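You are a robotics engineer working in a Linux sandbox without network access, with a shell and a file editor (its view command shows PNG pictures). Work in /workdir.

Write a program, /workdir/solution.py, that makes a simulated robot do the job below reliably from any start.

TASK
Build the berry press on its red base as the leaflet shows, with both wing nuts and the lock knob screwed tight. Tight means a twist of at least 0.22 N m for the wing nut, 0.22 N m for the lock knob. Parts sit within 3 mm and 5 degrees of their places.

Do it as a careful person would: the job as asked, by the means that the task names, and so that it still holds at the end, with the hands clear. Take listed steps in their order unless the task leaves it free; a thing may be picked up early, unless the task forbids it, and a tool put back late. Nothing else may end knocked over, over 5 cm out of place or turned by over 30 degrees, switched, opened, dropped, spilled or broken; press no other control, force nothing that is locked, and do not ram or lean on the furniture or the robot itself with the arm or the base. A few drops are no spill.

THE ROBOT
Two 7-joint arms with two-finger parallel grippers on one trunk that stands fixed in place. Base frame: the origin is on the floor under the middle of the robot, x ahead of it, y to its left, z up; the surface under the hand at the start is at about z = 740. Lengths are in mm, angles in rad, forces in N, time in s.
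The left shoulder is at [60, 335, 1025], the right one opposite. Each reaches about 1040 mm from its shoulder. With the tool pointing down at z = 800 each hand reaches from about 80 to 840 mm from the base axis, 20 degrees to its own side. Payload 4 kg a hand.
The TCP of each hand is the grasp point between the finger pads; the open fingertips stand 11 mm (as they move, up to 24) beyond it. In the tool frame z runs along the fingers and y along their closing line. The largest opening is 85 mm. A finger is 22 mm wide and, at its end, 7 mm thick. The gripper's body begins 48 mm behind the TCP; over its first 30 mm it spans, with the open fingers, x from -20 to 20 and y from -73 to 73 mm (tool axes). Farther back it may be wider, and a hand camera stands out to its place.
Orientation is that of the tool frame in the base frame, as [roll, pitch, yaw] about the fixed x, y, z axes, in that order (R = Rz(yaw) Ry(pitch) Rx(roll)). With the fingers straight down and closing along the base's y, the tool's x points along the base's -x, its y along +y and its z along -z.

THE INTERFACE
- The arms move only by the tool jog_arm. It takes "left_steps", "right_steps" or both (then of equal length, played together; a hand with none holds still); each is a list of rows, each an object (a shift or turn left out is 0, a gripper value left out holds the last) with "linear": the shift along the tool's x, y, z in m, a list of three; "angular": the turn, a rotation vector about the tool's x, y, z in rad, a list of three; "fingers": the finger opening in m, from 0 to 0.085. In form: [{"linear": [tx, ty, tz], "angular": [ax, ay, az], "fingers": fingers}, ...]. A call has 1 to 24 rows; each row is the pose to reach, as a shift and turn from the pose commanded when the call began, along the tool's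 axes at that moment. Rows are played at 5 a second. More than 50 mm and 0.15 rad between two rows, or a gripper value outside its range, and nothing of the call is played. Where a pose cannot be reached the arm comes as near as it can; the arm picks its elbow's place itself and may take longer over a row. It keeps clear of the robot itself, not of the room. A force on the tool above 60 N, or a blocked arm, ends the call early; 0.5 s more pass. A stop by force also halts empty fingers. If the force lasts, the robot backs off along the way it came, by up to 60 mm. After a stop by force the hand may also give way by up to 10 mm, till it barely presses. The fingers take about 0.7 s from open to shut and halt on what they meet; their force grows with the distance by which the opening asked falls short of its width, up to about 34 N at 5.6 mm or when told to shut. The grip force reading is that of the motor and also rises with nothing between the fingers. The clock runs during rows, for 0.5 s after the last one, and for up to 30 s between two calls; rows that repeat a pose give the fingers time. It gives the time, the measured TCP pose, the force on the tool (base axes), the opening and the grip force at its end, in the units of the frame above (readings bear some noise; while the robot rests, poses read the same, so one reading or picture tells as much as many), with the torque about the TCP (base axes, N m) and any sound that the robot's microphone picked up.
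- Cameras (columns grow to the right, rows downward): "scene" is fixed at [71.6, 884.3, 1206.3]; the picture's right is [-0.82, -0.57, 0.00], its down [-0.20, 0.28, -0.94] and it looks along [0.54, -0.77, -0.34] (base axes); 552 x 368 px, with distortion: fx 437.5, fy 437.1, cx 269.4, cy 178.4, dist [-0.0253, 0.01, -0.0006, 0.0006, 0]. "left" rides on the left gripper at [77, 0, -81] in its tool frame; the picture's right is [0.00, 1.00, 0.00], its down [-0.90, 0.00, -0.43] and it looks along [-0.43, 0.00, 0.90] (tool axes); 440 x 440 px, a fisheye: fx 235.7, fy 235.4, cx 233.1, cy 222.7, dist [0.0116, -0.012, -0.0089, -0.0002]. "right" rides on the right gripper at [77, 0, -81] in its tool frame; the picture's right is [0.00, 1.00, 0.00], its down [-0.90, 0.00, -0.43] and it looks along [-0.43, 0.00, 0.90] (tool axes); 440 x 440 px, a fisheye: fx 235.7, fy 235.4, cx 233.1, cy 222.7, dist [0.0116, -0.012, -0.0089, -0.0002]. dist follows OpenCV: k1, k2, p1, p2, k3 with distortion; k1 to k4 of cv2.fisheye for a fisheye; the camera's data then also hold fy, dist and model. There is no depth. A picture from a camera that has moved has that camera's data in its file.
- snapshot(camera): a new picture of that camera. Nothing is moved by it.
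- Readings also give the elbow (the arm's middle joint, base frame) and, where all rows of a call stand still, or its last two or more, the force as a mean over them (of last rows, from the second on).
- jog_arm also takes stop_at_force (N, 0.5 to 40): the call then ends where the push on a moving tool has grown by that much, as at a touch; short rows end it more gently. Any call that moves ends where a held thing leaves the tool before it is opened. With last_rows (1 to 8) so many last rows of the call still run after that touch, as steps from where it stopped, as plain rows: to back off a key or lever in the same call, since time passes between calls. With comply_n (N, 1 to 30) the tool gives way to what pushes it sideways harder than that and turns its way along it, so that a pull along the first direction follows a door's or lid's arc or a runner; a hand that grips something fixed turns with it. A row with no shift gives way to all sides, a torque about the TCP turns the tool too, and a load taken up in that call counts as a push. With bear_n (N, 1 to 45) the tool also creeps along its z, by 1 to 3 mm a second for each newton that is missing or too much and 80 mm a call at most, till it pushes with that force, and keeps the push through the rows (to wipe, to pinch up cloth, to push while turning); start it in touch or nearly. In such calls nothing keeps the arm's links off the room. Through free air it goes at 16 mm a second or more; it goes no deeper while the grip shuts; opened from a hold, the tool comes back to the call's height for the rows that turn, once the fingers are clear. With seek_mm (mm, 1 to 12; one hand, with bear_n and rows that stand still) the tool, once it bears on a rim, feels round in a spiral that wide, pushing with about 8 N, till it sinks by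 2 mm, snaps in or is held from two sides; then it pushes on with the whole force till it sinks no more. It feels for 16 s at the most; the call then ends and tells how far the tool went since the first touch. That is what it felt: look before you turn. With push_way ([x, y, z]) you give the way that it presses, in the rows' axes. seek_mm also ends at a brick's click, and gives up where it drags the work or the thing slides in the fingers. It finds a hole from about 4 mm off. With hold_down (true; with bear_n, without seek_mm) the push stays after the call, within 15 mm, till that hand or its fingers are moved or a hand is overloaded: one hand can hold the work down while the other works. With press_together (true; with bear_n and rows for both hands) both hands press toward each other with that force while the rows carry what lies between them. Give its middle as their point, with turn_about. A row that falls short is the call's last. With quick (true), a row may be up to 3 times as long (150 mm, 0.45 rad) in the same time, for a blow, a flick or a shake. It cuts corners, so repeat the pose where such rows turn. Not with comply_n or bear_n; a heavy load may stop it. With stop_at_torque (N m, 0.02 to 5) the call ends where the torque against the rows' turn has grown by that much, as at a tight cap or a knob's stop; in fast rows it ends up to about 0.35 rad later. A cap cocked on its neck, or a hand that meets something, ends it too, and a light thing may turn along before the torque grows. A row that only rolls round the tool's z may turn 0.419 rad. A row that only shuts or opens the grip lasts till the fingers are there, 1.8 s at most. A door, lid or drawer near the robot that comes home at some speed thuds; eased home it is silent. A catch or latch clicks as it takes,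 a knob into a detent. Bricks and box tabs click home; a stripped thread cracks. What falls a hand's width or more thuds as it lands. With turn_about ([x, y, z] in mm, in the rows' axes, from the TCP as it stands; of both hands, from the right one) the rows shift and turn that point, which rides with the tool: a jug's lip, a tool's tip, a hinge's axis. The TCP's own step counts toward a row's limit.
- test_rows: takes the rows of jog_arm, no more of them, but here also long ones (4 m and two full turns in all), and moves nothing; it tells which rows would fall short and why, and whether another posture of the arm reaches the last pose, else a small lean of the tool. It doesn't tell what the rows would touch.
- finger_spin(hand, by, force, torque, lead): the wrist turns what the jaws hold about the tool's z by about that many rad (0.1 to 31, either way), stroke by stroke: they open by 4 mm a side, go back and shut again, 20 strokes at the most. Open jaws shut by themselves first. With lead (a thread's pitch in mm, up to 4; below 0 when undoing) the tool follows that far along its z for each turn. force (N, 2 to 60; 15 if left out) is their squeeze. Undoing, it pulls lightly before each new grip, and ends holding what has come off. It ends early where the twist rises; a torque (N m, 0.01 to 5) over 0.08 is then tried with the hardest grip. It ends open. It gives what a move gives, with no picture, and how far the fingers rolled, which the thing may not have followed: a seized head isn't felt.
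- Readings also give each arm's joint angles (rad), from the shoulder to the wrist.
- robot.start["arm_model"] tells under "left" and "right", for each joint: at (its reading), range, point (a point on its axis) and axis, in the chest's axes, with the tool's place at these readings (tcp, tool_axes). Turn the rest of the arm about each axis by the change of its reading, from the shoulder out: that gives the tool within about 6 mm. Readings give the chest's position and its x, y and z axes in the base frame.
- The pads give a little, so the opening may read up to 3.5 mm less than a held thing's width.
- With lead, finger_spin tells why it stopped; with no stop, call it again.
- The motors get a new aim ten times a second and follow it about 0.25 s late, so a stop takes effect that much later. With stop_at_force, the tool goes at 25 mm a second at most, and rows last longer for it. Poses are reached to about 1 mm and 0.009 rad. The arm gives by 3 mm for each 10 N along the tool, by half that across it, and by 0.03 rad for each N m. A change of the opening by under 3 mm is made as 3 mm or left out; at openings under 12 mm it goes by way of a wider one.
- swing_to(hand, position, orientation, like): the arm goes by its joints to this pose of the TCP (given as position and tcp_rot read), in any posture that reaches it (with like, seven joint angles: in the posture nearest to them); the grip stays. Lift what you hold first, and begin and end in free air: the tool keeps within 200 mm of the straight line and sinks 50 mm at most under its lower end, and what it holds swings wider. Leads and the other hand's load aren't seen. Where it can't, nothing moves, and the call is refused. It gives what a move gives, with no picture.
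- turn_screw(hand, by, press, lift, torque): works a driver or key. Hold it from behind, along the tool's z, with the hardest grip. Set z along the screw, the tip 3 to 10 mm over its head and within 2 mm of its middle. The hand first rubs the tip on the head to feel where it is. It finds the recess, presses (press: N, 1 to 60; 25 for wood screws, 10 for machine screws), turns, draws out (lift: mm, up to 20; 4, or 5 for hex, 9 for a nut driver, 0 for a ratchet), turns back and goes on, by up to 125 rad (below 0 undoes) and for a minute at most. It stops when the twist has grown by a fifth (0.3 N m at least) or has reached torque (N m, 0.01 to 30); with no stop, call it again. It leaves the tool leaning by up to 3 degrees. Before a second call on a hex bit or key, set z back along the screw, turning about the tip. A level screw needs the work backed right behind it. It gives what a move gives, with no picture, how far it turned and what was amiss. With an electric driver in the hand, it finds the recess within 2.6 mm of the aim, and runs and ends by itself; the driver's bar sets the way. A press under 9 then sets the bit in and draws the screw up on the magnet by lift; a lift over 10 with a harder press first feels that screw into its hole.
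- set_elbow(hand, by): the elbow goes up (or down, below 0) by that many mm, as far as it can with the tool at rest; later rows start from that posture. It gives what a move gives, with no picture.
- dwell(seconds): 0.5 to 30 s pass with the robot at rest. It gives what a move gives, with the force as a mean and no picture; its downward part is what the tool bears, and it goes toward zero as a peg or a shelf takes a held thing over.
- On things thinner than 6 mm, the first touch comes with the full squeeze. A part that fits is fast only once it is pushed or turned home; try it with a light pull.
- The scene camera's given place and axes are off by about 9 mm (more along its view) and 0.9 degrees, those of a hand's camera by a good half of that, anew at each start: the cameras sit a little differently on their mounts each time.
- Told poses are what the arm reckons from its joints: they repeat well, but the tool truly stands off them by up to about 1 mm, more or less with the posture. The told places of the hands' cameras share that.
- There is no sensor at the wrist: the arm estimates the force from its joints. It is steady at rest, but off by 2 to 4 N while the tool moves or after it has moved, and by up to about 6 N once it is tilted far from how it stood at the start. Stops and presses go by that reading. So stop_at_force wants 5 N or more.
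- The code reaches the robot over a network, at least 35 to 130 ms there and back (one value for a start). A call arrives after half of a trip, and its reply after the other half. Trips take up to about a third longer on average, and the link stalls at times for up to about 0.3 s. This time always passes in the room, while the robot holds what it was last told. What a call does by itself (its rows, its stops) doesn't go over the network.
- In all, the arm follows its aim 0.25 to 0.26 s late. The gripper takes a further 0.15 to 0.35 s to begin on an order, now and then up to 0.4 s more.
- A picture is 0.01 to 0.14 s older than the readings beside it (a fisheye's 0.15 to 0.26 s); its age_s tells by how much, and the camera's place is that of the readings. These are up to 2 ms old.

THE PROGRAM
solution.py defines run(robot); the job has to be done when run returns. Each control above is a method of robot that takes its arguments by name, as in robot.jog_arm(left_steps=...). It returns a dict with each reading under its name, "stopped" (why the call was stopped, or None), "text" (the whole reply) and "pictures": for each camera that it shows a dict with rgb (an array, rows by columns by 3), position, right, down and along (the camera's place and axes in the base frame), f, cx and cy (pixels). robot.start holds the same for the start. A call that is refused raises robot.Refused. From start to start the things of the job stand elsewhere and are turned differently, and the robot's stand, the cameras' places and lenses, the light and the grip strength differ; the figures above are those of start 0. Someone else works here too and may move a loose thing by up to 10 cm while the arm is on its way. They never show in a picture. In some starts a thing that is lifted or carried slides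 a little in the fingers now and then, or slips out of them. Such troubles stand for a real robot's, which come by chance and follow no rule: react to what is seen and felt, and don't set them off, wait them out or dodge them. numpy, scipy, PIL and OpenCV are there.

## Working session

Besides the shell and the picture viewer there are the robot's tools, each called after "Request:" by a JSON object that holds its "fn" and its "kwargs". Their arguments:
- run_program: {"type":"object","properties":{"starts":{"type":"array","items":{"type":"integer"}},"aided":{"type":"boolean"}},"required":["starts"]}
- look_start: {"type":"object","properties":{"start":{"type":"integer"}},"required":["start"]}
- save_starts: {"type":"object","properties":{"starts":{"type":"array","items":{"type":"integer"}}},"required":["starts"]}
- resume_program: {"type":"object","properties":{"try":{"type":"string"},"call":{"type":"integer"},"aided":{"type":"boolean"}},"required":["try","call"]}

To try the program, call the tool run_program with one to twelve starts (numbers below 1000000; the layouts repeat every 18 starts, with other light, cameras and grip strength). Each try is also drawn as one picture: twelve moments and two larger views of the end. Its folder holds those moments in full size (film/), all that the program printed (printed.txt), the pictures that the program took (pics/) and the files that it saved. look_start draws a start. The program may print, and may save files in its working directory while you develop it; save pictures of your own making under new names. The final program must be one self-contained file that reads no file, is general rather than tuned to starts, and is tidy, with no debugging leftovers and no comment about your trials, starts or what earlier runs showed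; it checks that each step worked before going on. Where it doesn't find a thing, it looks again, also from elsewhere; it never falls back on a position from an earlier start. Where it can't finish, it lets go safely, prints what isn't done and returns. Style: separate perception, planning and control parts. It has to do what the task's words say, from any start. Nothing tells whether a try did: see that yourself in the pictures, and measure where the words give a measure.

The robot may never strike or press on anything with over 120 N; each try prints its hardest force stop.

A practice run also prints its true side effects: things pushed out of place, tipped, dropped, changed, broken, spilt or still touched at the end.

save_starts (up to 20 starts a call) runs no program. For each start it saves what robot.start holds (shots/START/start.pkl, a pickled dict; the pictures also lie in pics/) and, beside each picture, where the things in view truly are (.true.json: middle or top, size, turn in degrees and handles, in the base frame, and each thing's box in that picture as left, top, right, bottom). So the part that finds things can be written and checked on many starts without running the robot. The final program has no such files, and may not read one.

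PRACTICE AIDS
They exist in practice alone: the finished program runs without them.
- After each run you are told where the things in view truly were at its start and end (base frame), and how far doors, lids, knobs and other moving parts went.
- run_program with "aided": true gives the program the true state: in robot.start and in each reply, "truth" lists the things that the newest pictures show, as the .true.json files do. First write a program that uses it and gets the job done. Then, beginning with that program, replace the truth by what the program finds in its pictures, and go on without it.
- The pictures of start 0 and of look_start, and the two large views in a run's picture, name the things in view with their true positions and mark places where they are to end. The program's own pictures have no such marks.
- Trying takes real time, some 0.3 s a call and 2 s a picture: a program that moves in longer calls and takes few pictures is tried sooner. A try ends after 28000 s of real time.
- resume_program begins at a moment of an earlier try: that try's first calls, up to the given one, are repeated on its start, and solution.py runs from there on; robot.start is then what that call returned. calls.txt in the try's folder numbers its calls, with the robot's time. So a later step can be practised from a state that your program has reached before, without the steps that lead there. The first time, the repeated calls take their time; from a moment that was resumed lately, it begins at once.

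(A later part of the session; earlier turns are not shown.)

```bash
cd /workdir && cat src/c_perception.py
```

```text
# ======================================================================================
# Perception: cameras, edge fits of the models, and the search for things on the table
# ======================================================================================

CAMERA = pose([77, 0, -81], np.array([[0, -0.90266, -0.43035], [1, 0, 0], [0, -0.43035, 0.90266]]))
TABLE_COLOUR = np.array([180.0, 150.0, 110.0])
TO_CHANNELS = np.array([[1, 1, 1], [3, -3, 0], [0, 3, -3]], np.float32).T / 3
# Outline of the open gripper as its own camera sees it: ends of straight pieces, tool frame.
GRIPPER_OUTLINE = np.reshape([
    8.98, -48.67, 9.74, 8.61, -44.75, 9.78, 3.08, -43.3, 12.18, -9.84, -43.47, 12.43,
    -13.01, -43.48, 6.42, -12.99, -43.43, -23.51, 9.33, -44.89, 3.1, 9.29, -44.91, -0.3,
    5.07, -57.07, -3.06, 5.46, -56.9, -22.69, 5.55, -66.94, -32.54, 5.6, -62.05, -30.77,
    10.42, -74.77, -42.83, 10.76, -72.39, -58.59, 10.6, -71.14, -34.5, 10.65, -69.44, -34.16,
    15.65, -39.83, -55.76, 15.79, -31.72, -65.22, -13.4, -62.26, -44.49, -13.51, -59.91, -63.26,
    6.24, -22.41, -53.11, 6.42, -20.51, -51.61, 6.26, -19.08, -50.66, 6.1, -16.32, -49.43,
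    8.55, -13.67, -48.18, 8.63, -7.7, -48.24, 8.64, -4.81, -49.1, 8.74, -0.34, -50.33], (-1, 2, 3))
OUTLINE_BIAS = pose([0.85, 0, 0], Y * -0.0015)


def told_pose(picture):
    u, _, vt = np.linalg.svd(np.column_stack([picture['right'], picture['down'], picture['along']]))
    return pose(picture['position'], u @ vt)


def tint_of(name, channels):
    """How well (0..1) colours, given as brightness, red - green and green - blue, suit a tint."""
    light = channels[..., 0]
    red, yellow = channels[..., 1] / (light + 12), channels[..., 2] / (light + 12)
    if name == 'red':
        return ramp(red - 1.5 * yellow, 0.0, 0.3)
    if name == 'oak':
        return ramp(red, 0.08, 0.16) * ramp(yellow - 0.4 * red, 0, 0.05) * ramp(yellow - red, 0.3, 0.2)
    if name == 'brass':
        return ramp(yellow, 0.42, 0.6)
    if name == 'black':
        return ramp(light, 115, 80) * ramp(np.maximum(red, yellow), 0.2, 0.1)
    return ramp(light, 60, 90) * ramp(np.maximum(red, yellow), 0.21, 0.13)


class View:
    """A picture with its camera's pose and the grippers that may stand in the way."""

    def __init__(self, picture, camera, grippers=()):
        self.camera, self.eye, self.grippers = camera, camera[:3, 3], grippers
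        self.focal = np.array([picture['f'], picture['fy']])
        self.centre = np.array([picture['cx'], picture['cy']])
        self.dist, self.fisheye = np.array(picture['dist'], float), picture['model'] == 'fisheye'
        self.rgb = picture['rgb']
        self.gain, self.margin = np.ones(3), 0.0

    def wary(self, margin):
        """The same view, but blind close beside things in front, whose outlines are easily taken for those behind."""
        view = copy.copy(self)
        view.margin = margin
        return view

    def moved(self, by):
        """The view as it would be if camera and hand stood elsewhere; it only tells what would be in sight."""
        view = copy.copy(self)
        view.camera, view.eye = shifted(self.camera, by), self.eye + by
        view.grippers = [(width, shifted(T, by)) for width, T in self.grippers]
        return view

    @property
    def channels(self):
        return cv2.transform(self.rgb.astype(np.float32), (TO_CHANNELS.T * self.gain).astype(np.float32))

    def project(self, points):
        p = (points - self.eye) @ self.camera[:3, :3]
        k = self.dist
        if self.fisheye:
            off = np.hypot(p[..., 0], p[..., 1]) + 1e-9
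            angle = np.arctan2(off, p[..., 2])
            a2 = np.minimum(angle, 1.2) ** 2
            scale = angle * (1 + a2 * (k[0] + a2 * (k[1] + a2 * (k[2] + a2 * k[3])))) / off
        else:
            depth = np.maximum(p[..., 2], 1e-3)
            r2 = np.minimum((p[..., 0] ** 2 + p[..., 1] ** 2) / depth ** 2, 2)
            scale = (1 + r2 * (k[0] + r2 * k[1])) / depth
        return p[..., :2] * scale[..., None] * self.focal + self.centre

    def in_frame(self, pixels):
        u, v = pixels[..., 0], pixels[..., 1]
        inside = (u > 3) & (v > 3) & (u < self.rgb.shape[1] - 4) & (v < self.rgb.shape[0] - 4)
        return inside & (np.hypot(u - self.centre[0], v - self.centre[1]) < 236) if self.fisheye else inside

    def sees(self, points, others=()):
        """Which points are in the picture and hidden by no gripper and none of the other things."""
        seen = self.in_frame(self.project(points))
        for width, T in self.grippers:
            if seen.any():
                back = inverse(T)
                seen[seen] = ~gripper_shape(width).hides(carry(back, points[seen]), carry(back, self.eye), -0.7)
        for other, aside in itertools.product(others, {-self.margin, self.margin}):
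            seen[seen] = ~other.hides(points[seen], self.eye + aside * self.camera[:3, 0])
        return seen

    @staticmethod
    def sample(image, pixels, how=cv2.INTER_LINEAR):
        flat = pixels.astype(np.float32).reshape(len(pixels), -1, 2)
        return cv2.remap(image, flat, None, how).reshape(pixels.shape[:-1] + image.shape[2:])

    def colours(self, pixels, how=cv2.INTER_LINEAR):
        return (self.sample(self.rgb, pixels, how) * self.gain).astype(np.float32) @ TO_CHANNELS

    def balance(self, table):
        """Scale the colours so that the bare table top looks the same in every picture."""
        top = carry(table, lattice(np.arange(-330, 331, 15), np.arange(-540, 541, 15), [0]))
        top = top[norm(top - self.eye) < 600]
        top = top[self.sees(top)]
        if len(top) > 30:
            rgb = self.sample(self.rgb, self.project(top)).astype(float) + 1
            warm = rgb[(rgb[:, 0] > 1.15 * rgb[:, 2]) & (rgb[:, 1] > 0.7 * rgb[:, 0])]
            if len(warm) > 20:
                self.gain = TABLE_COLOUR / np.median(warm[warm[:, 1] >= np.percentile(warm[:, 1], 30)], axis=0)

    def edges_near(self, points, tangents, reach):
        """Edges across the given lines: the lines' normals, and offsets (px) and weights of edges."""
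        pixels = self.project(points)
        along = unit(self.project(points + 0.05 * tangents) - pixels)
        normal = along[:, ::-1] * [1, -1]
        steps = np.arange(-reach - 1.5, reach + 1.51, 0.5)
        spots = pixels[:, None, None] + normal[:, None, None] * steps[:, None, None] \
            + along[:, None, None] * np.array([-1.2, 0, 1.2])[:, None]
        profile = self.colours(spots, cv2.INTER_CUBIC).mean(2)
        slope = norm(profile[:, 3:] - profile[:, :-3]) / np.sqrt((profile[:, 3:, 0] + profile[:, :-3, 0] + 30) / 110)
        before, here, after = slope[:, :-2], slope[:, 1:-1], slope[:, 2:]
        peak = (here >= before) & (here > after)
        offset = steps[2:-3] + 0.25 + 0.25 * peak * (before - after) / np.minimum(before - 2 * here + after, -1e-6)
        return normal, offset, peak * here ** 2 / (here ** 2 + 64)

    def slopes(self, points, normal):
        """How far (px) each point moves along its normal for each mm that it is shifted."""
        pixels = self.project(points)
        return np.column_stack([((self.project(points + 0.01 * axis) - pixels) * normal).sum(1) for axis in (X, Y, Z)]) * 100


def settle_on_edges(jacobian, offsets, weights, width, prior, pull):
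    """The step that lays lines on the edges near them, and the certainty of that step."""
    step = np.zeros(len(prior))
    for _ in range(6):
        near = weights * np.exp(-0.5 * ((offsets - (jacobian @ step)[:, None]) / width) ** 2)
        found = near.sum(1)
        target = (near * offsets).sum(1) / (found + 1e-9)
        weighted = jacobian.T * (found / (found + 0.15) / width ** 2)
        certainty = weighted @ jacobian + prior
        step = np.linalg.solve(certainty, weighted @ target + prior @ pull)
    return step, certainty


def calibrate_mount(pictures):
    """The camera's pose on its hand, from the outline of the open gripper in its pictures."""
    grey = np.sort([p['rgb'].mean(2, dtype=np.float32) for p in pictures], axis=0)[len(pictures) // 2:].mean(0)
    picture = dict(pictures[0], rgb=np.dstack([grey] * 3))
    pieces = np.vstack([GRIPPER_OUTLINE, GRIPPER_OUTLINE * [1, -1, 1]])
    run = pieces[:, 1] - pieces[:, 0]
    points = np.vstack([pieces[:, 0] + share * run for share in (0.1, 0.5, 0.9)])
    tangents = np.tile(unit(run), (3, 1))

    def view(error):
        return View(picture, CAMERA @ pose(error[:3], error[3:] / 300))

    error, random = np.zeros(6), np.random.RandomState(0)
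    normal = view(error).edges_near(points, tangents, 1)[0]
    slope = np.dstack([cv2.Sobel(cv2.GaussianBlur(grey, (0, 0), 1.3), cv2.CV_32F, *d) for d in ((1, 0), (0, 1))])
    for spread in (1, 0.4, 0.15):
        tries = error + random.randn(1200, 6) * [5, 5, 5, 3, 3, 3] * spread
        found = View.sample(slope, np.array([view(e).project(points) for e in tries]))
        error = tries[np.sqrt(abs((found * normal).sum(2))).sum(1).argmax()]
    for width in (2, 1.5, 1, 0.7, 0.6):
        pixels = view(error).project(points)
        normal, offsets, weights = view(error).edges_near(points, tangents, np.ceil(3 * width))
        weights[(pixels[:, 1] > 434) | (norm(pixels - view(error).centre) > 244)] = 0
        jacobian = np.column_stack([((view(error + 1e-3 * e).project(points) - pixels) * normal).sum(1) * 1e3
                                    for e in np.eye(6)])
        error = error + settle_on_edges(jacobian, offsets, weights, width, np.eye(6) / 25, -error)[0]
    return view(error).camera @ OUTLINE_BIAS


def camera_pose(picture, tool, mount):
    """The camera's pose; both told orientations are rounded, so their mean is used."""
    return pose(tool[:3, 3], blend(tool, told_pose(picture) @ inverse(CAMERA), 0.5)[:3, :3]) @ mount


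class Thing:
    """A thing of some kind at a pose, with the evidence for it."""

    def __init__(self, kind, T):
        self.kind, self.pose = kind, T
        self.support = self.colour = self.shown = 0.0
        self.views = []

    @property
    def middle(self):
        return carry(self.pose, self.kind.middle)

    @property
    def score(self):
        return self.support * (0.3 + 0.7 * self.colour) * min(1, 0.6 + self.shown)

    def hides(self, points, eye):
        hidden = np.zeros(len(points), bool)
        ray = points - eye
        share = np.clip(ray @ (self.middle - eye) / (ray ** 2).sum(1), 0, 1)
        near = norm(eye + share[:, None] * ray - self.middle) < self.kind.radius
        if near.any():
            back = inverse(self.pose)
            hidden[near] = self.kind.shape.hides(carry(back, points[near]), carry(back, eye))
        return hidden

    def gap(self, points, radii=0.0, cap=1.0):
        """Free room between balls and the thing, at most `cap`."""
        gaps = np.full(len(points), float(cap))
        radii = np.broadcast_to(radii, len(points))
        away = points - self.middle
        near = np.nonzero(np.einsum('ij,ij->i', away, away) < (self.kind.radius + radii + cap) ** 2)[0]
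        if len(near):
            gaps[near] = self.kind.shape.gap(carry(inverse(self.pose), points[near]), radii[near], cap)
        return gaps

    def lines_in(self, view, others):
        """The thing's lines that the view shows, in the thing's frame."""
        eye = carry(inverse(self.pose), view.eye)
        points, tangents = self.kind.shape.outline(eye)
        keep = (norm(np.cross(tangents, unit(points - eye))) > 0.25) & ~self.kind.shape.hides(points, eye)
        whole = keep.sum()
        keep[keep] = view.sees(carry(self.pose, points[keep]), others)
        return points[keep], tangents[keep], keep.sum() / max(whole, 1)

    def fit(self, views, spread, others=(), widths=(2.5, 1.5, 1, 0.7), axes=np.eye(3)):
        """Lay the model on the edges in the views. `spread`: how far the pose may be off,
        in mm along and rad about the axes."""
        first, middle = self.pose, self.middle
        both = np.kron(np.eye(2), axes)
        prior = both @ np.diag(1 / np.square(spread)) @ both.T
        for turn, width in enumerate(widths):
            if turn in (0, len(widths) - 2):
                shown = [(view, *self.lines_in(view, others)[:2]) for view in views]
            rows = []
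            for view, points, tangents in shown:
                if len(points) > 2:
                    points = carry(self.pose, points)
                    normal, *edges = view.edges_near(points, tangents @ self.pose[:3, :3].T, np.ceil(3 * width))
                    slopes = view.slopes(points, normal)
                    rows.append((np.hstack([slopes, np.cross(points - self.middle, slopes)]), *edges))
            if not rows:
                break
            pull = np.r_[middle - self.middle, turn_between(self.pose, first)]
            step, certainty = settle_on_edges(*(np.vstack(part) for part in zip(*rows)), width, prior, pull)
            self.pose = shifted(turned(self.pose, step[3:], self.middle), step[:3])
            self.doubt = np.sqrt(np.diag(np.linalg.inv(certainty)))
        return self.judge(views, others)

    def judge(self, views, others=()):
        """Measure how much of the model lies on edges, and how well the colour suits."""
        support, colour, self.shown, tinted = [], [], 0.0, self.kind.tinted(self.pose)
        for view in views:
            points, tangents, share = self.lines_in(view, others)
            if len(points) < 3:
                continue
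            self.shown += share / len(views)
            _, offsets, weights = view.edges_near(carry(self.pose, points), tangents @ self.pose[:3, :3].T, 2)
            support.append((weights * np.exp(-0.5 * (offsets / 0.8) ** 2)).max(1))
            spots = tinted[view.sees(tinted, others)]
            if len(spots):
                colour.append(tint_of(self.kind.tint, view.colours(view.project(spots))))
        self.support = np.concatenate(support).mean() if support else 0.0
        self.colour = np.concatenate(colour).mean() if colour else float(len(tinted) == 0)
        return self


class Flat:
    """A view cast on the table top, in cells of a window: colours, edge directions, their weight,
    and the height up to which known things cover each cell."""

    def __init__(self, view, window, cell, low, high, table, known):
        self.eye, self.low, self.cell = carry(inverse(window), view.eye) / cell, low, cell
        x, y = np.meshgrid(np.arange(low[0], high[0]), np.arange(low[1], high[1]))
        points = carry(window, np.dstack([x, y, 0 * x]) * cell)
        blurred = cv2.GaussianBlur(view.channels, (0, 0), max(0.4 * view.focal[0] / self.eye[2], 0.4))
        self.colours = view.sample(blurred, view.project(points))
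        coarse = points[::4, ::4]
        seen = view.sees(coarse.reshape(-1, 3)).reshape(coarse.shape[:2])
        seen = ndimage.binary_erosion(seen).repeat(4, 0).repeat(4, 1)[:len(x), :len(x.T)]
        self.weight = (seen * (self.eye[2] * cell / norm(points - view.eye)) ** 3).astype(np.float32)
< truncated lines 288-423 >
...(thing.pose, thing.kind.skin)
    if skin[:, 2].min() < TABLE_Z - 5:
        return True
    for other in others:
        if norm(other.middle - thing.middle) < other.kind.radius + thing.kind.radius:
            deep = -7 if other.kind in (REST, LEAFLET) and thing.score > 0.52 else -3
            inner = (other.gap(np.vstack([skin, carry(thing.pose, thing.kind.core)])) < deep).sum()
            inner += (thing.gap(carry(other.pose, np.vstack([other.kind.skin, other.kind.core]))) < deep).sum()
            if inner > 3 or norm(other.middle - thing.middle) < 10 and other.kind is thing.kind:
                return True
    return False


def best_fit(kind, T, views, others, widths=(2.5, 1.5, 1, 0.7)):
    """Fit a guess, level as it is unless it clearly fits better when let loose."""
    thing = Thing(kind, T)
    views = nearest_views(views, thing.middle)
    thing.fit(views, LEVEL, others, widths)
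    if kind.leans and len(views) > 1 and thing.score > 0.2:
        loose = Thing(kind, T).fit(views, LOOSE, others, widths[:1] + widths)
        if loose.score > thing.score + 0.02:
            thing = loose
    if kind is BASE and thing.score > 0.3:
        turns = [Thing(kind, thing.pose @ pose(turn=Z * k * np.pi / 4)).judge(views, others) for k in range(8)]
        thing = max(turns, key=lambda t: t.score).fit(views, LEVEL, others, widths[1:])
    thing.views = views
    return thing


def attitudes(thing):
    """All the ways in which a small thing can lie where it is."""
    kind = thing.kind
    return [pose([*thing.middle[:2], TABLE_Z], Z * yaw) @ rest
            for rest in kind.rests if kind.radius < 30 for yaw in yaws_of(kind, rest, 14)]


def reconsider(thing, others):
    """Try a doubtful fit in the poses that it is easily mistaken for; a small thing in all the ways it can lie."""
    kind, views = thing.kind, thing.views
    guesses = [(thing.pose @ mistake, LOOSE) for mistake in kind.mistakes] + [(T, LEVEL) for T in attitudes(thing)]
    for T, spread in guesses if 0.2 < thing.score < 0.56 and len(views) > 1 else ():
        other = Thing(kind, T).fit(views, spread, others, CLOSE_WIDTHS)
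        if other.score > max(thing.score + 0.02, 0.4 * (spread is LEVEL)) and not clashes(other, others):
            other.views, thing = views, other
    return thing


def shake(thing, others, rounds):
    """Try to better a doubtful fit from disturbed poses."""
    random = np.random.RandomState(1)
    for _ in range(rounds):
        T = shifted(turned(thing.pose, random.randn(3) * 0.12, thing.middle), random.randn(3) * 4)
        other = Thing(thing.kind, T).fit(thing.views, LOOSE, others)
        if other.score > thing.score + 0.005 and not clashes(other, others):
            other.views, thing = thing.views, other
    return thing


def plausible(kind, T, table, others):
    """Whether a guess has its weight over the table and is not for the most part inside another thing."""
    core = carry(T, kind.core)
    on_table = (abs(carry(inverse(table.pose), core.mean(0))[:2]) < TABLE_HALF).all()
    return on_table and not any((other.gap(core) < 0).mean() > 0.3 for other in others)


def least_score(thing):
    """The score from which a fit is believed. It is higher where no colour backs it, and for staves,
    for which wood grain and wooden holders are easily taken."""
    return 0.42 if thing.kind is STAVE or not len(thing.kind.tinted(thing.pose)) else 0.3


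def find_things(views, window, half, cell, wanted, table, known):
    """Search a window of the table for so many things of each kind as `wanted` says."""
    found = []
    for least, leaning in ((0.56, False), (0.52, True), (0, True)):
        missing = {kind: count - sum(t.kind is kind for t in found) for kind, count in wanted.items()}
        if not any(missing.values()):
            break
        evidence = Evidence(views, window, half, cell, table, known + found)
        fits = []
        for kind, count in missing.items():
            if count:
                guesses = evidence.search(kind, kind.rests + leaning * kind.leans, count + 3)
                guesses = [T for T in guesses if plausible(kind, T, table, known + found)]
                tried = [best_fit(kind, T, views, known + found) for T in guesses[:count + 1 + len(kind.rests) + 9 * leaning]]
                tried.sort(key=lambda t: -t.score)
                fits += [reconsider(t, known + found) if leaning and k < count + 2 else t for k, t in enumerate(tried)]
        for thing in sorted(fits, key=lambda t: -t.score):
            if missing[thing.kind] and thing.shown > 0.1 and plausible(thing.kind, thing.pose, table, known + found):
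                if leaning and thing.kind.leans and 0.35 < thing.score < 0.62 and len(thing.views) > 1:
                    thing = shake(thing, known + found, 6)
                if thing.score > max(least, least_score(thing)) and not clashes(thing, known + found):
                    found.append(thing)
                    missing[thing.kind] -= 1
    return found


def find_leaflet(views, table):
    evidence = Evidence(views, table.pose, TABLE_HALF - [100, 250], 5.0, table, border=270)
    fits = [Thing(LEAFLET, T).fit(views, LEVEL * [4, 4, 9, 4, 4, 1], widths=(6, 4, 3, 2, 1))
            for T in evidence.search(LEAFLET, LEAFLET.rests, 5)]
    return max(fits, key=lambda thing: thing.score)


def find_rest(bar, views, table, others):
    """The crossbar's rest, where the bar lies on it and hides most of it."""
    views = nearest_views(views, bar.middle)
    evidence = Evidence(views, pose([*bar.middle[:2], TABLE_Z]), (60, 60), 2.0, table, others)
    fits = [best_fit(REST, T, views, others) for T in evidence.search(REST, REST.rests, 8)]
    return sorted(fits, key=lambda thing: thing.score)[-1:]


def table_masks(view):
    """Where a view shows the table's wood, in sun or shade, its red strips, and anything at all.
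    Hues are taken against that of the brightest wood, as each camera has its own cast."""
    hue, depth, light = cv2.split(cv2.cvtColor(cv2.GaussianBlur(view.rgb.astype(np.float32), (0, 0), 1), cv2.COLOR_RGB2HSV))
    warm = (hue > 22) & (hue < 56) & (depth > 0.17) & (light > 40)
    if not warm.any():
        return np.zeros(view.rgb.shape, np.float32)
    bright = np.percentile(light[warm], 92)
    off = (hue - np.median(hue[warm & (light > 0.72 * bright)]) + 180) % 360 - 180
    wood = (off > -5) & (off < 15) & (depth > 0.12) & (light > 0.35 * bright)
    masks = np.dstack([wood, (off > -55) & (off < -18) & (depth > 0.2), light > 0]) & (light > 45)[..., None]
    if view.fisheye:
        masks[290:] = False
    return masks.astype(np.float32)


def guess_table(pictures):
    """The table's rough pose, from where the pictures show light wood and the red strips at its ends."""
    cell = 8.0
    x, y = np.meshgrid(np.arange(-500, 1500, cell), np.arange(-1500, 1500, cell))
    plane = np.dstack([x, y, 0 * x + TABLE_Z])
    votes = 0
    for picture in pictures:
        view = View(picture, told_pose(picture))
        ahead = (plane - view.eye) @ view.camera[:3, 2:3] > 0
        votes = votes + view.sample(table_masks(view), view.project(plane)) * ahead
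    wood, red, seen = cv2.split(votes)
    wood, red = (2 * wood - seen + red) / np.maximum(seen, 1), red / np.maximum(seen, 1)
    around = np.dstack(np.meshgrid(*[np.arange(-800, 801, cell)] * 2))

    def best_place(yaw):
        deep, wide = abs(around @ heading(yaw)[:2]), abs(around @ heading(yaw + np.pi / 2)[:2])
        top = (deep < 350) & (wide < 600)
        strips = top & (wide > 555)
        expected = 1.0 * (top & ~strips) - 0.7 * ((deep < 290) & (wide < 495)) - ((deep < 410) & (wide < 660) & ~top)
        score = sum(cv2.filter2D(image, -1, kernel.astype(np.float32), borderType=cv2.BORDER_CONSTANT)
                    for image, kernel in ((wood, expected), (red, 4 * strips)))
        return score.max(), yaw, plane.reshape(-1, 3)[score.argmax()].tolist()

    yaw = max(map(best_place, np.radians(np.arange(-88, 90, 4))))[1]
    _, yaw, at = max(map(best_place, yaw + np.radians(np.arange(-3, 3.1, 0.5))))
    return Thing(TABLE, pose(at, Z * yaw))


def level_poses(thing):
    """The poses in which a thing can rest on the bare table where it is, and how far off each is (mm)."""
    kind = thing.kind
    for rest, twin in itertools.product(kind.rests, kind.twins):
        up = thing.pose[:3, :3] @ (rest @ twin)[2, :3]
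        T = turned(thing.pose, unit(np.cross(up, Z)) * np.arccos(np.clip(up[2], -1, 1)), thing.middle)
        T = shifted(T, Z * (TABLE_Z - carry(T, kind.corners)[:, 2].min()))
        if abs(T[2, :3] @ (rest @ twin)[2, :3]) > 0.99:
            yield T, norm(carry(T, kind.corners) - carry(thing.pose, kind.corners)).max()


def laid_level(thing):
    return min(level_poses(thing), key=lambda pair: pair[1])


def settle(thing, others):
    """Lay a thing level, unless it shows clearly that it leans on something."""
    T, off = laid_level(thing)
    if off < 2.5 or not thing.kind.leans:
        thing.pose = T if thing.kind is not LEAFLET else thing.pose
    elif off < 12 and thing.views:
        level = Thing(thing.kind, T).fit(thing.views, FLAT, others)
        propped = any(other.gap(carry(thing.pose, thing.kind.skin), 0, 3).min() < 3 for other in others)
        if level.score > thing.judge(thing.views, others).score - (0.01 if propped else 0.08) and not clashes(level, others):
            thing.pose = laid_level(level)[0]


def refit(thing, views, others):
    """A fresh fit of a thing in closer views; it keeps its tilt and height if it lies level, unless it has clearly rolled or tipped."""
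    def fitted(poses):
        return [Thing(thing.kind, T).fit(views, FLAT, others, CLOSE_WIDTHS) for T in poses]

    fresh, = fitted([thing.pose])
    rolled = fitted(T for T, off in level_poses(thing) if thing.kind is NUT and 3 < off < 20)
    fresh = max([fit for fit in rolled if fit.support > fresh.support + 0.03] or [fresh], key=lambda fit: fit.support)
    tipped = fitted(attitudes(thing) if fresh.support < 0.5 else ())
    fresh = max([fit for fit in tipped if fit.score > max(fresh.support + 0.12, 0.55)] or [fresh], key=lambda fit: fit.score)
    fresh.views = views + thing.views[:3]
    if laid_level(thing)[1] > 0.5:
        both = Thing(thing.kind, thing.pose).fit(fresh.views, LOOSE, others, CLOSE_WIDTHS).judge(views, others)
        if both.score > fresh.score - 0.03:
            both.views, fresh = fresh.views, both
    if thing.kind.round:
        fresh.pose = aimed(fresh.pose[:3, 3], fresh.pose[:3, 2], thing.pose[:3, 0])
    return fresh


def fit_standing(parts, views, others):
    """Fit joined parts of the press, which may have been nudged along the table, as one thing at the first one's pose.
    By the time that there is more than one, their place is well known."""
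    T, leeway = parts[0].pose, 2 if len(parts) == 1 else 0.6
    kind = Kind('press', sum((part.kind.shape.moved(inverse(T) @ part.pose) for part in parts), Shape()), None, Z)
    best = Thing(kind, T).fit(views, [leeway, leeway, 0.6, 0.002, 0.002, leeway / 200], others, CLOSE_WIDTHS[1:])
    if best.support < 0.5 and best.shown > 0.12:
        fits = [Thing(kind, shifted(T, by)).fit(views, LEVEL, others, CLOSE_WIDTHS) for by in (*circle(6, 0, 4), *circle(14, 0, 8))]
        best = max([fit for fit in fits if fit.support > max(best.support + 0.12, 0.5)] or [best], key=lambda fit: fit.support)
    return best


def most_likely(kind, T, views, others, steady, loose, guesses, axes=np.eye(3), pinch=None):
    """Fit a thing that ought to be at T, give or take `steady`. Another pose has to fit clearly better,
    the more so the less there is to see and the farther it takes the thing from where it is pinched."""
    views = [view.wary(6) for view in views]
    best = Thing(kind, T).fit(views, steady, others, CLOSE_WIDTHS[2:], axes)
    needed = max(best.support + 0.08 + 0.12 * ramp(best.shown, 0.6, 0.3), 0.42)
    in_view = max(0.9 * best.shown * (best.support > 0.33), 0.3)
    for guess in [T, *guesses]:
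        if best.support < 0.72:
            other = Thing(kind, guess).fit(views, loose, others, CLOSE_WIDTHS, axes)
            slid = 0 if pinch is None else norm(carry(other.pose @ inverse(T), pinch) - pinch)
            merit = other.support * min(other.shown / in_view, 1) - 0.012 * max(slid - 5, 0)
            if merit > needed and other.shown > 0.3:
                best, needed = other, merit + 0.02
    best.views = views
    return best


def fit_in_hand(kind, T, tool, pinch, view, others, doubt):
    """Fit a held thing that was last known at T; it may have slid, or swung about the pinched spot, far if nothing nearer fits.
    The knob's tilt does not show from above, and its weight has no lever."""
    steady = doubt * np.array([1, 0.6, 1, 0.008, 0.008, 0.008])
    loose = np.array([3, 0.6, 3, 0.03, 0.1, 0.03]) * np.repeat([1, {KNOB: 0.05, NUT: 3}.get(kind, 1)], 3)
    for swings in ([0],) if kind is KNOB else ([0, 0.15, -0.15, 0.35, -0.35, 0.6, -0.6], [0, *np.linspace(-1.7, 1.7, 28)]):
        guesses = [shifted(turned(T, swing * tool[:3, 1], pinch), -Z * slide) for swing in swings for slide in (0, 6)]
        thing = most_likely(kind, T, [view], others, steady, loose, guesses[1:], tool[:3, :3], pinch)
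        if thing.support > (0.65 if kind is CROSSBAR else 0.47) or thing.shown < 0.15:
            break
    return thing


def fit_on_seat(kind, T, views, others):
    """Fit a part that ought to sit at T, but may have stuck higher up, aslant or beside its seat."""
    middle, spin = carry(T, kind.middle), 0.25 if kind is NUT else 0.02
    guesses = [shifted(T, Z * up) for up in (4, 8, 13, 19)]
    guesses += [shifted(turned(T, 0.12 * axis, middle), Z * 0.1 * kind.radius) for axis in (T[:3, 0], -T[:3, 0], T[:3, 1], -T[:3, 1])]
    guesses += [shifted(T, T[:3, 0] * out + Z * up) for out in (-16, -9, 9, 16) for up in (6, 15) if kind is STAVE]
    guesses += [T @ pose(turn=Z * k * np.pi / 8) for k in range(1, 8) if kind is NUT]
    return most_likely(kind, T, views, others, [1, 1, 0.8, 0.008, 0.008, spin], [3, 3, 4, 0.08, 0.08, spin + 0.1], guesses)


def fit_on_thread(kind, T, sink, views, others):
    """Fit a nut or knob that was put on at T, however far it has been screwed down since."""
    guesses = [shifted(T, -Z * sink * share) @ pose(turn=Z * k * np.pi / 8) for k in range(1 if kind.round else 8) for share in (0, 0.5, 1)]
    fits = [Thing(kind, guess).fit(views, [1, 1, 2, 0.008, 0.008, 0.2], others, CLOSE_WIDTHS[1:]) for guess in guesses]
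    return max(fits, key=lambda fit: fit.score)


def misfit(kind, T, wanted):
    """How far a part at T is from its seat, as a share of what counts as seated. The seat holds it
    sideways once it is down, so its height tells most."""
    turn = turn_between(wanted, T) * [1, 1, not (kind.round or kind is NUT)]
    return max(norm((carry(T, kind.middle) - carry(wanted, kind.middle)) / [5.5, 5.5, 2.8]), norm(turn) / 0.07)
```

View /workdir/view/cs.png

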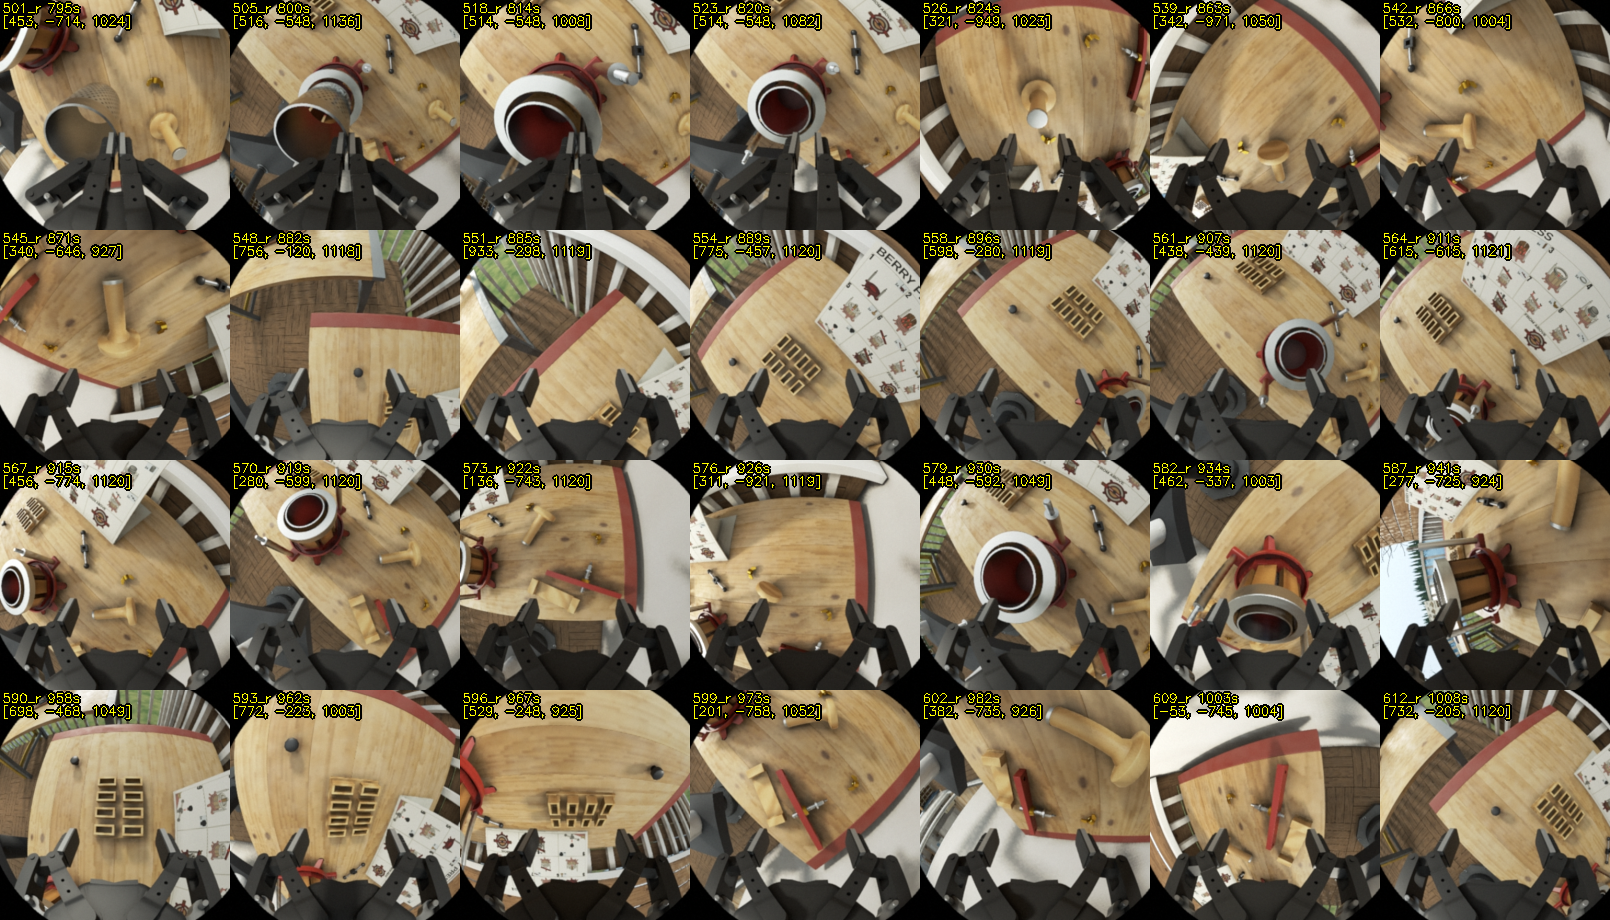

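```bash
cd /workdir && grep -n "PLUNGER" -r src/*.py && sed -n 286,425p src/c_perception.py
```

```text
src/b_models.py:169:BASE, STAVE, HOOP, SLEEVE, PLUNGER = base_kind(), stave_kind(), hoop_kind(), sleeve_kind(), plunger_kind()
src/b_models.py:172:STOCK = {BASE: 1, HOOP: 1, CROSSBAR: 1, SLEEVE: 1, PLUNGER: 1, RACK: 1, HANDLE: 1, KNOB: 1, NUT: 2, STAVE: 8, REST: 1}
src/d_planning.py:213:    elif kind is PLUNGER:
src/d_planning.py:265:         PLUNGER: Seat(BASE, 40, 125, (1,), dabs=2.0),
src/e_control.py:278:        for kind in (BASE, RACK, HOOP, CROSSBAR, SLEEVE, PLUNGER):
        seen = ndimage.binary_erosion(seen).repeat(4, 0).repeat(4, 1)[:len(x), :len(x.T)]
        self.weight = (seen * (self.eye[2] * cell / norm(points - view.eye)) ** 3).astype(np.float32)
        dx, dy = (cv2.Sobel(self.colours, cv2.CV_32F, *d, scale=1 / 8) for d in ((1, 0), (0, 1)))
        xx, yy, xy = (dx * dx).sum(2), (dy * dy).sum(2), (dx * dy).sum(2)
        on_table = (abs(carry(inverse(table.pose), points)[..., :2]) < TABLE_HALF).all(2)
        strength = (0.4 + 0.6 * on_table.astype(np.float32)) / (xx + yy + 0.15 * (self.colours[..., 0] + 15))
        self.cover = np.zeros(x.shape, np.float32)
        solids = []
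        for thing in [table, *known]:
            T = inverse(window) @ thing.pose
            spots, tangents, _ = thing.lines_in(view, ())
            cv2.polylines(strength, self.cast(carry(T, spots[:, None] + tangents[:, None] * [[-5], [5]])), False, 0, 2)
            solids += [carry(T, solid) for solid in thing.kind.shape.solids]
        for solid in sorted(solids, key=lambda solid: solid[:, 2].max()):
            cv2.fillConvexPoly(self.cover, cv2.convexHull(self.cast(solid)), solid[:, 2].max())
        self.edges = np.dstack([(xx - yy) * strength, 2 * xy * strength])

    def cast(self, points):
        points = points / self.cell
        scale = self.eye[2] / np.maximum(self.eye[2] - points[..., 2:], 0.2 * self.eye[2])
        return np.round(self.eye[:2] + (points[..., :2] - self.eye[:2]) * scale - self.low).astype(np.int32)

    def tint(self, name):
        """How well each cell suits a tint; oak is told by being deeper in colour than the wood around it."""
        suits = tint_of(name, self.colours)
        if name == 'oak':
            depth = (self.colours[..., 1] + self.colours[..., 2]) / (self.colours[..., 0] + 12)
            around = cv2.blur(np.dstack([depth * suits, suits]) * self.weight[..., None], (int(90 / self.cell),) * 2)
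            suits = suits * ramp(depth - around[..., 0] / (around[..., 1] + 1e-6), -0.01, 0.06)
        return suits[..., None]

    def lifted(self, image, height, size):
        """The weighted image, and its weight, as it lies on a level plane at this height."""
        weight = (self.weight * (self.cover < height + 4))[..., None]
        scale = self.eye[2] / max(self.eye[2] - height / self.cell, 1)
        origin = self.eye[:2] - (size // 2 + self.eye[:2]) * scale - self.low
        return cv2.warpAffine(np.dstack([image * weight, weight]), np.c_[np.eye(2) * scale, origin], tuple(size),
                              flags=cv2.INTER_LINEAR | cv2.WARP_INVERSE_MAP)


class Evidence:
    """Edges and colours from several views, laid together on level planes over a window."""

    def __init__(self, views, window, half, cell, table, known=(), border=130):
        self.window, self.cell = window, cell
        self.reach, self.border = np.round(np.array(half) / cell).astype(int), int(border / cell)
        self.flats, self.layers = [], {}
        edge = self.reach + self.border
        for view in views:
            eye = carry(inverse(window), view.eye) / cell
            low = np.maximum(np.minimum(-edge, -1.5 * edge - 0.5 * eye[:2]), eye[:2] - 2 * eye[2])
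            high = np.minimum(np.maximum(edge, 1.5 * edge - 0.5 * eye[:2]), eye[:2] + 2 * eye[2])
            if (high - low).min() > 10:
                self.flats.append(Flat(view, window, cell, low, high, table, known))

    def gather(self, images, height):
        """The mean of the views' images at a height over the table, and how well that is seen."""
        size = 2 * (self.reach + self.border) + 1
        total = sum(flat.lifted(image, height, size) for flat, image in zip(self.flats, images))
        return cv2.split(total / (total[..., -1:] + 0.1))

    def edges(self, height):
        height = 3 * round(height / 3)
        if height not in self.layers:
            self.layers[height] = self.gather([flat.edges for flat in self.flats], height)
        return self.layers[height]

    def add(self, total, layer, offset, share):
        x, y = round(offset[0] / self.cell) + self.border, round(offset[1] / self.cell) + self.border
        cv2.scaleAdd(layer[y:y + total.shape[0], x:x + total.shape[1]], share, total, total)

    def search(self, kind, rests, count):
        """The best guesses for a thing of this kind that lies in one of the given ways."""
        if not self.flats:
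            return []
        tints = kind.tint and [flat.tint(kind.tint) - 0.4 for flat in self.flats]
        tint_at = functools.lru_cache(None)(lambda height: self.gather(tints, height)[0])
        guesses = []
        for rest in rests:
            points, angles = top_lines(kind, rest)
            tinted = kind.tinted(rest)
            best = np.full(tuple(2 * self.reach[::-1] + 1), -1, np.float32)
            best_yaw = np.zeros_like(best)
            for yaw in yaws_of(kind, rest, 1.6 * self.cell):
                spin, score = pose(turn=Z * yaw), np.zeros_like(best)
                for k, (point, angle) in enumerate(zip(carry(spin, points).tolist(), angles + 2 * yaw)):
                    cos, sin, shown = self.edges(point[2])
                    self.add(score, cos, point, np.cos(angle) / len(points))
                    self.add(score, sin, point, np.sin(angle) / len(points))
                    if k % 3 == 0:
                        self.add(score, shown, point, -0.6 / len(points))
                for point in carry(spin, tinted).tolist():
                    self.add(score, tint_at(6 * round(point[2] / 6 + 0.4)), point, 0.6 / len(tinted))
                best_yaw[score > best] = yaw
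                np.maximum(best, score, best)
            rows, columns = np.nonzero(best == cv2.dilate(best, np.ones((int(16 / self.cell) | 1,) * 2)))
            for rank, k in enumerate(np.argsort(-best[rows, columns])[:count]):
                at = (np.array([columns[k], rows[k]]) - self.reach) * self.cell
                T = self.window @ pose([*at, 0], Z * best_yaw[rows[k], columns[k]]) @ rest
                guesses.append((best[rows[k], columns[k]] + 0.2 * (rank == 0 and any(rest is r for r in kind.rests)), T))
        return [T for _, T in sorted(guesses, key=lambda guess: -guess[0])]


def top_lines(kind, rest, most=56):
    """Level lines of a lying thing that show from above: points and doubled angles of their normals."""
    shape = kind.shape.moved(rest)
    points, tangents = shape.outline(np.array([1.0, 2.0, 3000.0]))
    shown = np.mean([~shape.hides(points, eye) for eye in circle(150, 400, 6, 0.3)], axis=0)
    keep = np.nonzero((shown > 0.7) & (abs(tangents[:, 2]) < 0.6))[0]
    keep = np.random.RandomState(0).permutation(keep)[:most]
    return points[keep], 2 * np.arctan2(tangents[keep, 1], tangents[keep, 0]) + np.pi


def yaws_of(kind, rest, step):
    """The turns on the table that look different, `step` mm apart at the thing's far end."""
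    if kind.round and abs(rest[2, 2]) > 0.99:
        return [0.0]
    twice = any(np.allclose(HALF_TURN @ rest, rest @ twin, atol=0.1) for twin in kind.twins)
    span = np.pi if twice else 2 * np.pi
    far = min(norm(carry(rest, kind.corners)[:, :2]).max(), 90)
    return np.linspace(0, span, int(span * far / step) + 1, endpoint=False)


LEVEL = np.array([5, 5, 0.3, 0.005, 0.005, 0.1])
FLAT = np.array([5, 5, 0.002, 1e-5, 1e-5, 0.1])
LOOSE = np.array([5, 5, 6, 0.2, 0.2, 0.1])
CLOSE_WIDTHS = (4, 2.5, 1.5, 1, 0.7)


def nearest_views(views, point, most=5):
    """The nearest views that have the point in their frame."""
    views = [view for view in views if view.in_frame(view.project(point))]
    return sorted(views, key=lambda view: norm(view.eye - point))[:most]


def clashes(thing, others):
    """Whether the thing would stand inside the table or one of the others."""
    skin = carry(thing.pose, thing.kind.skin)
    if skin[:, 2].min() < TABLE_Z - 5:
        return True
```

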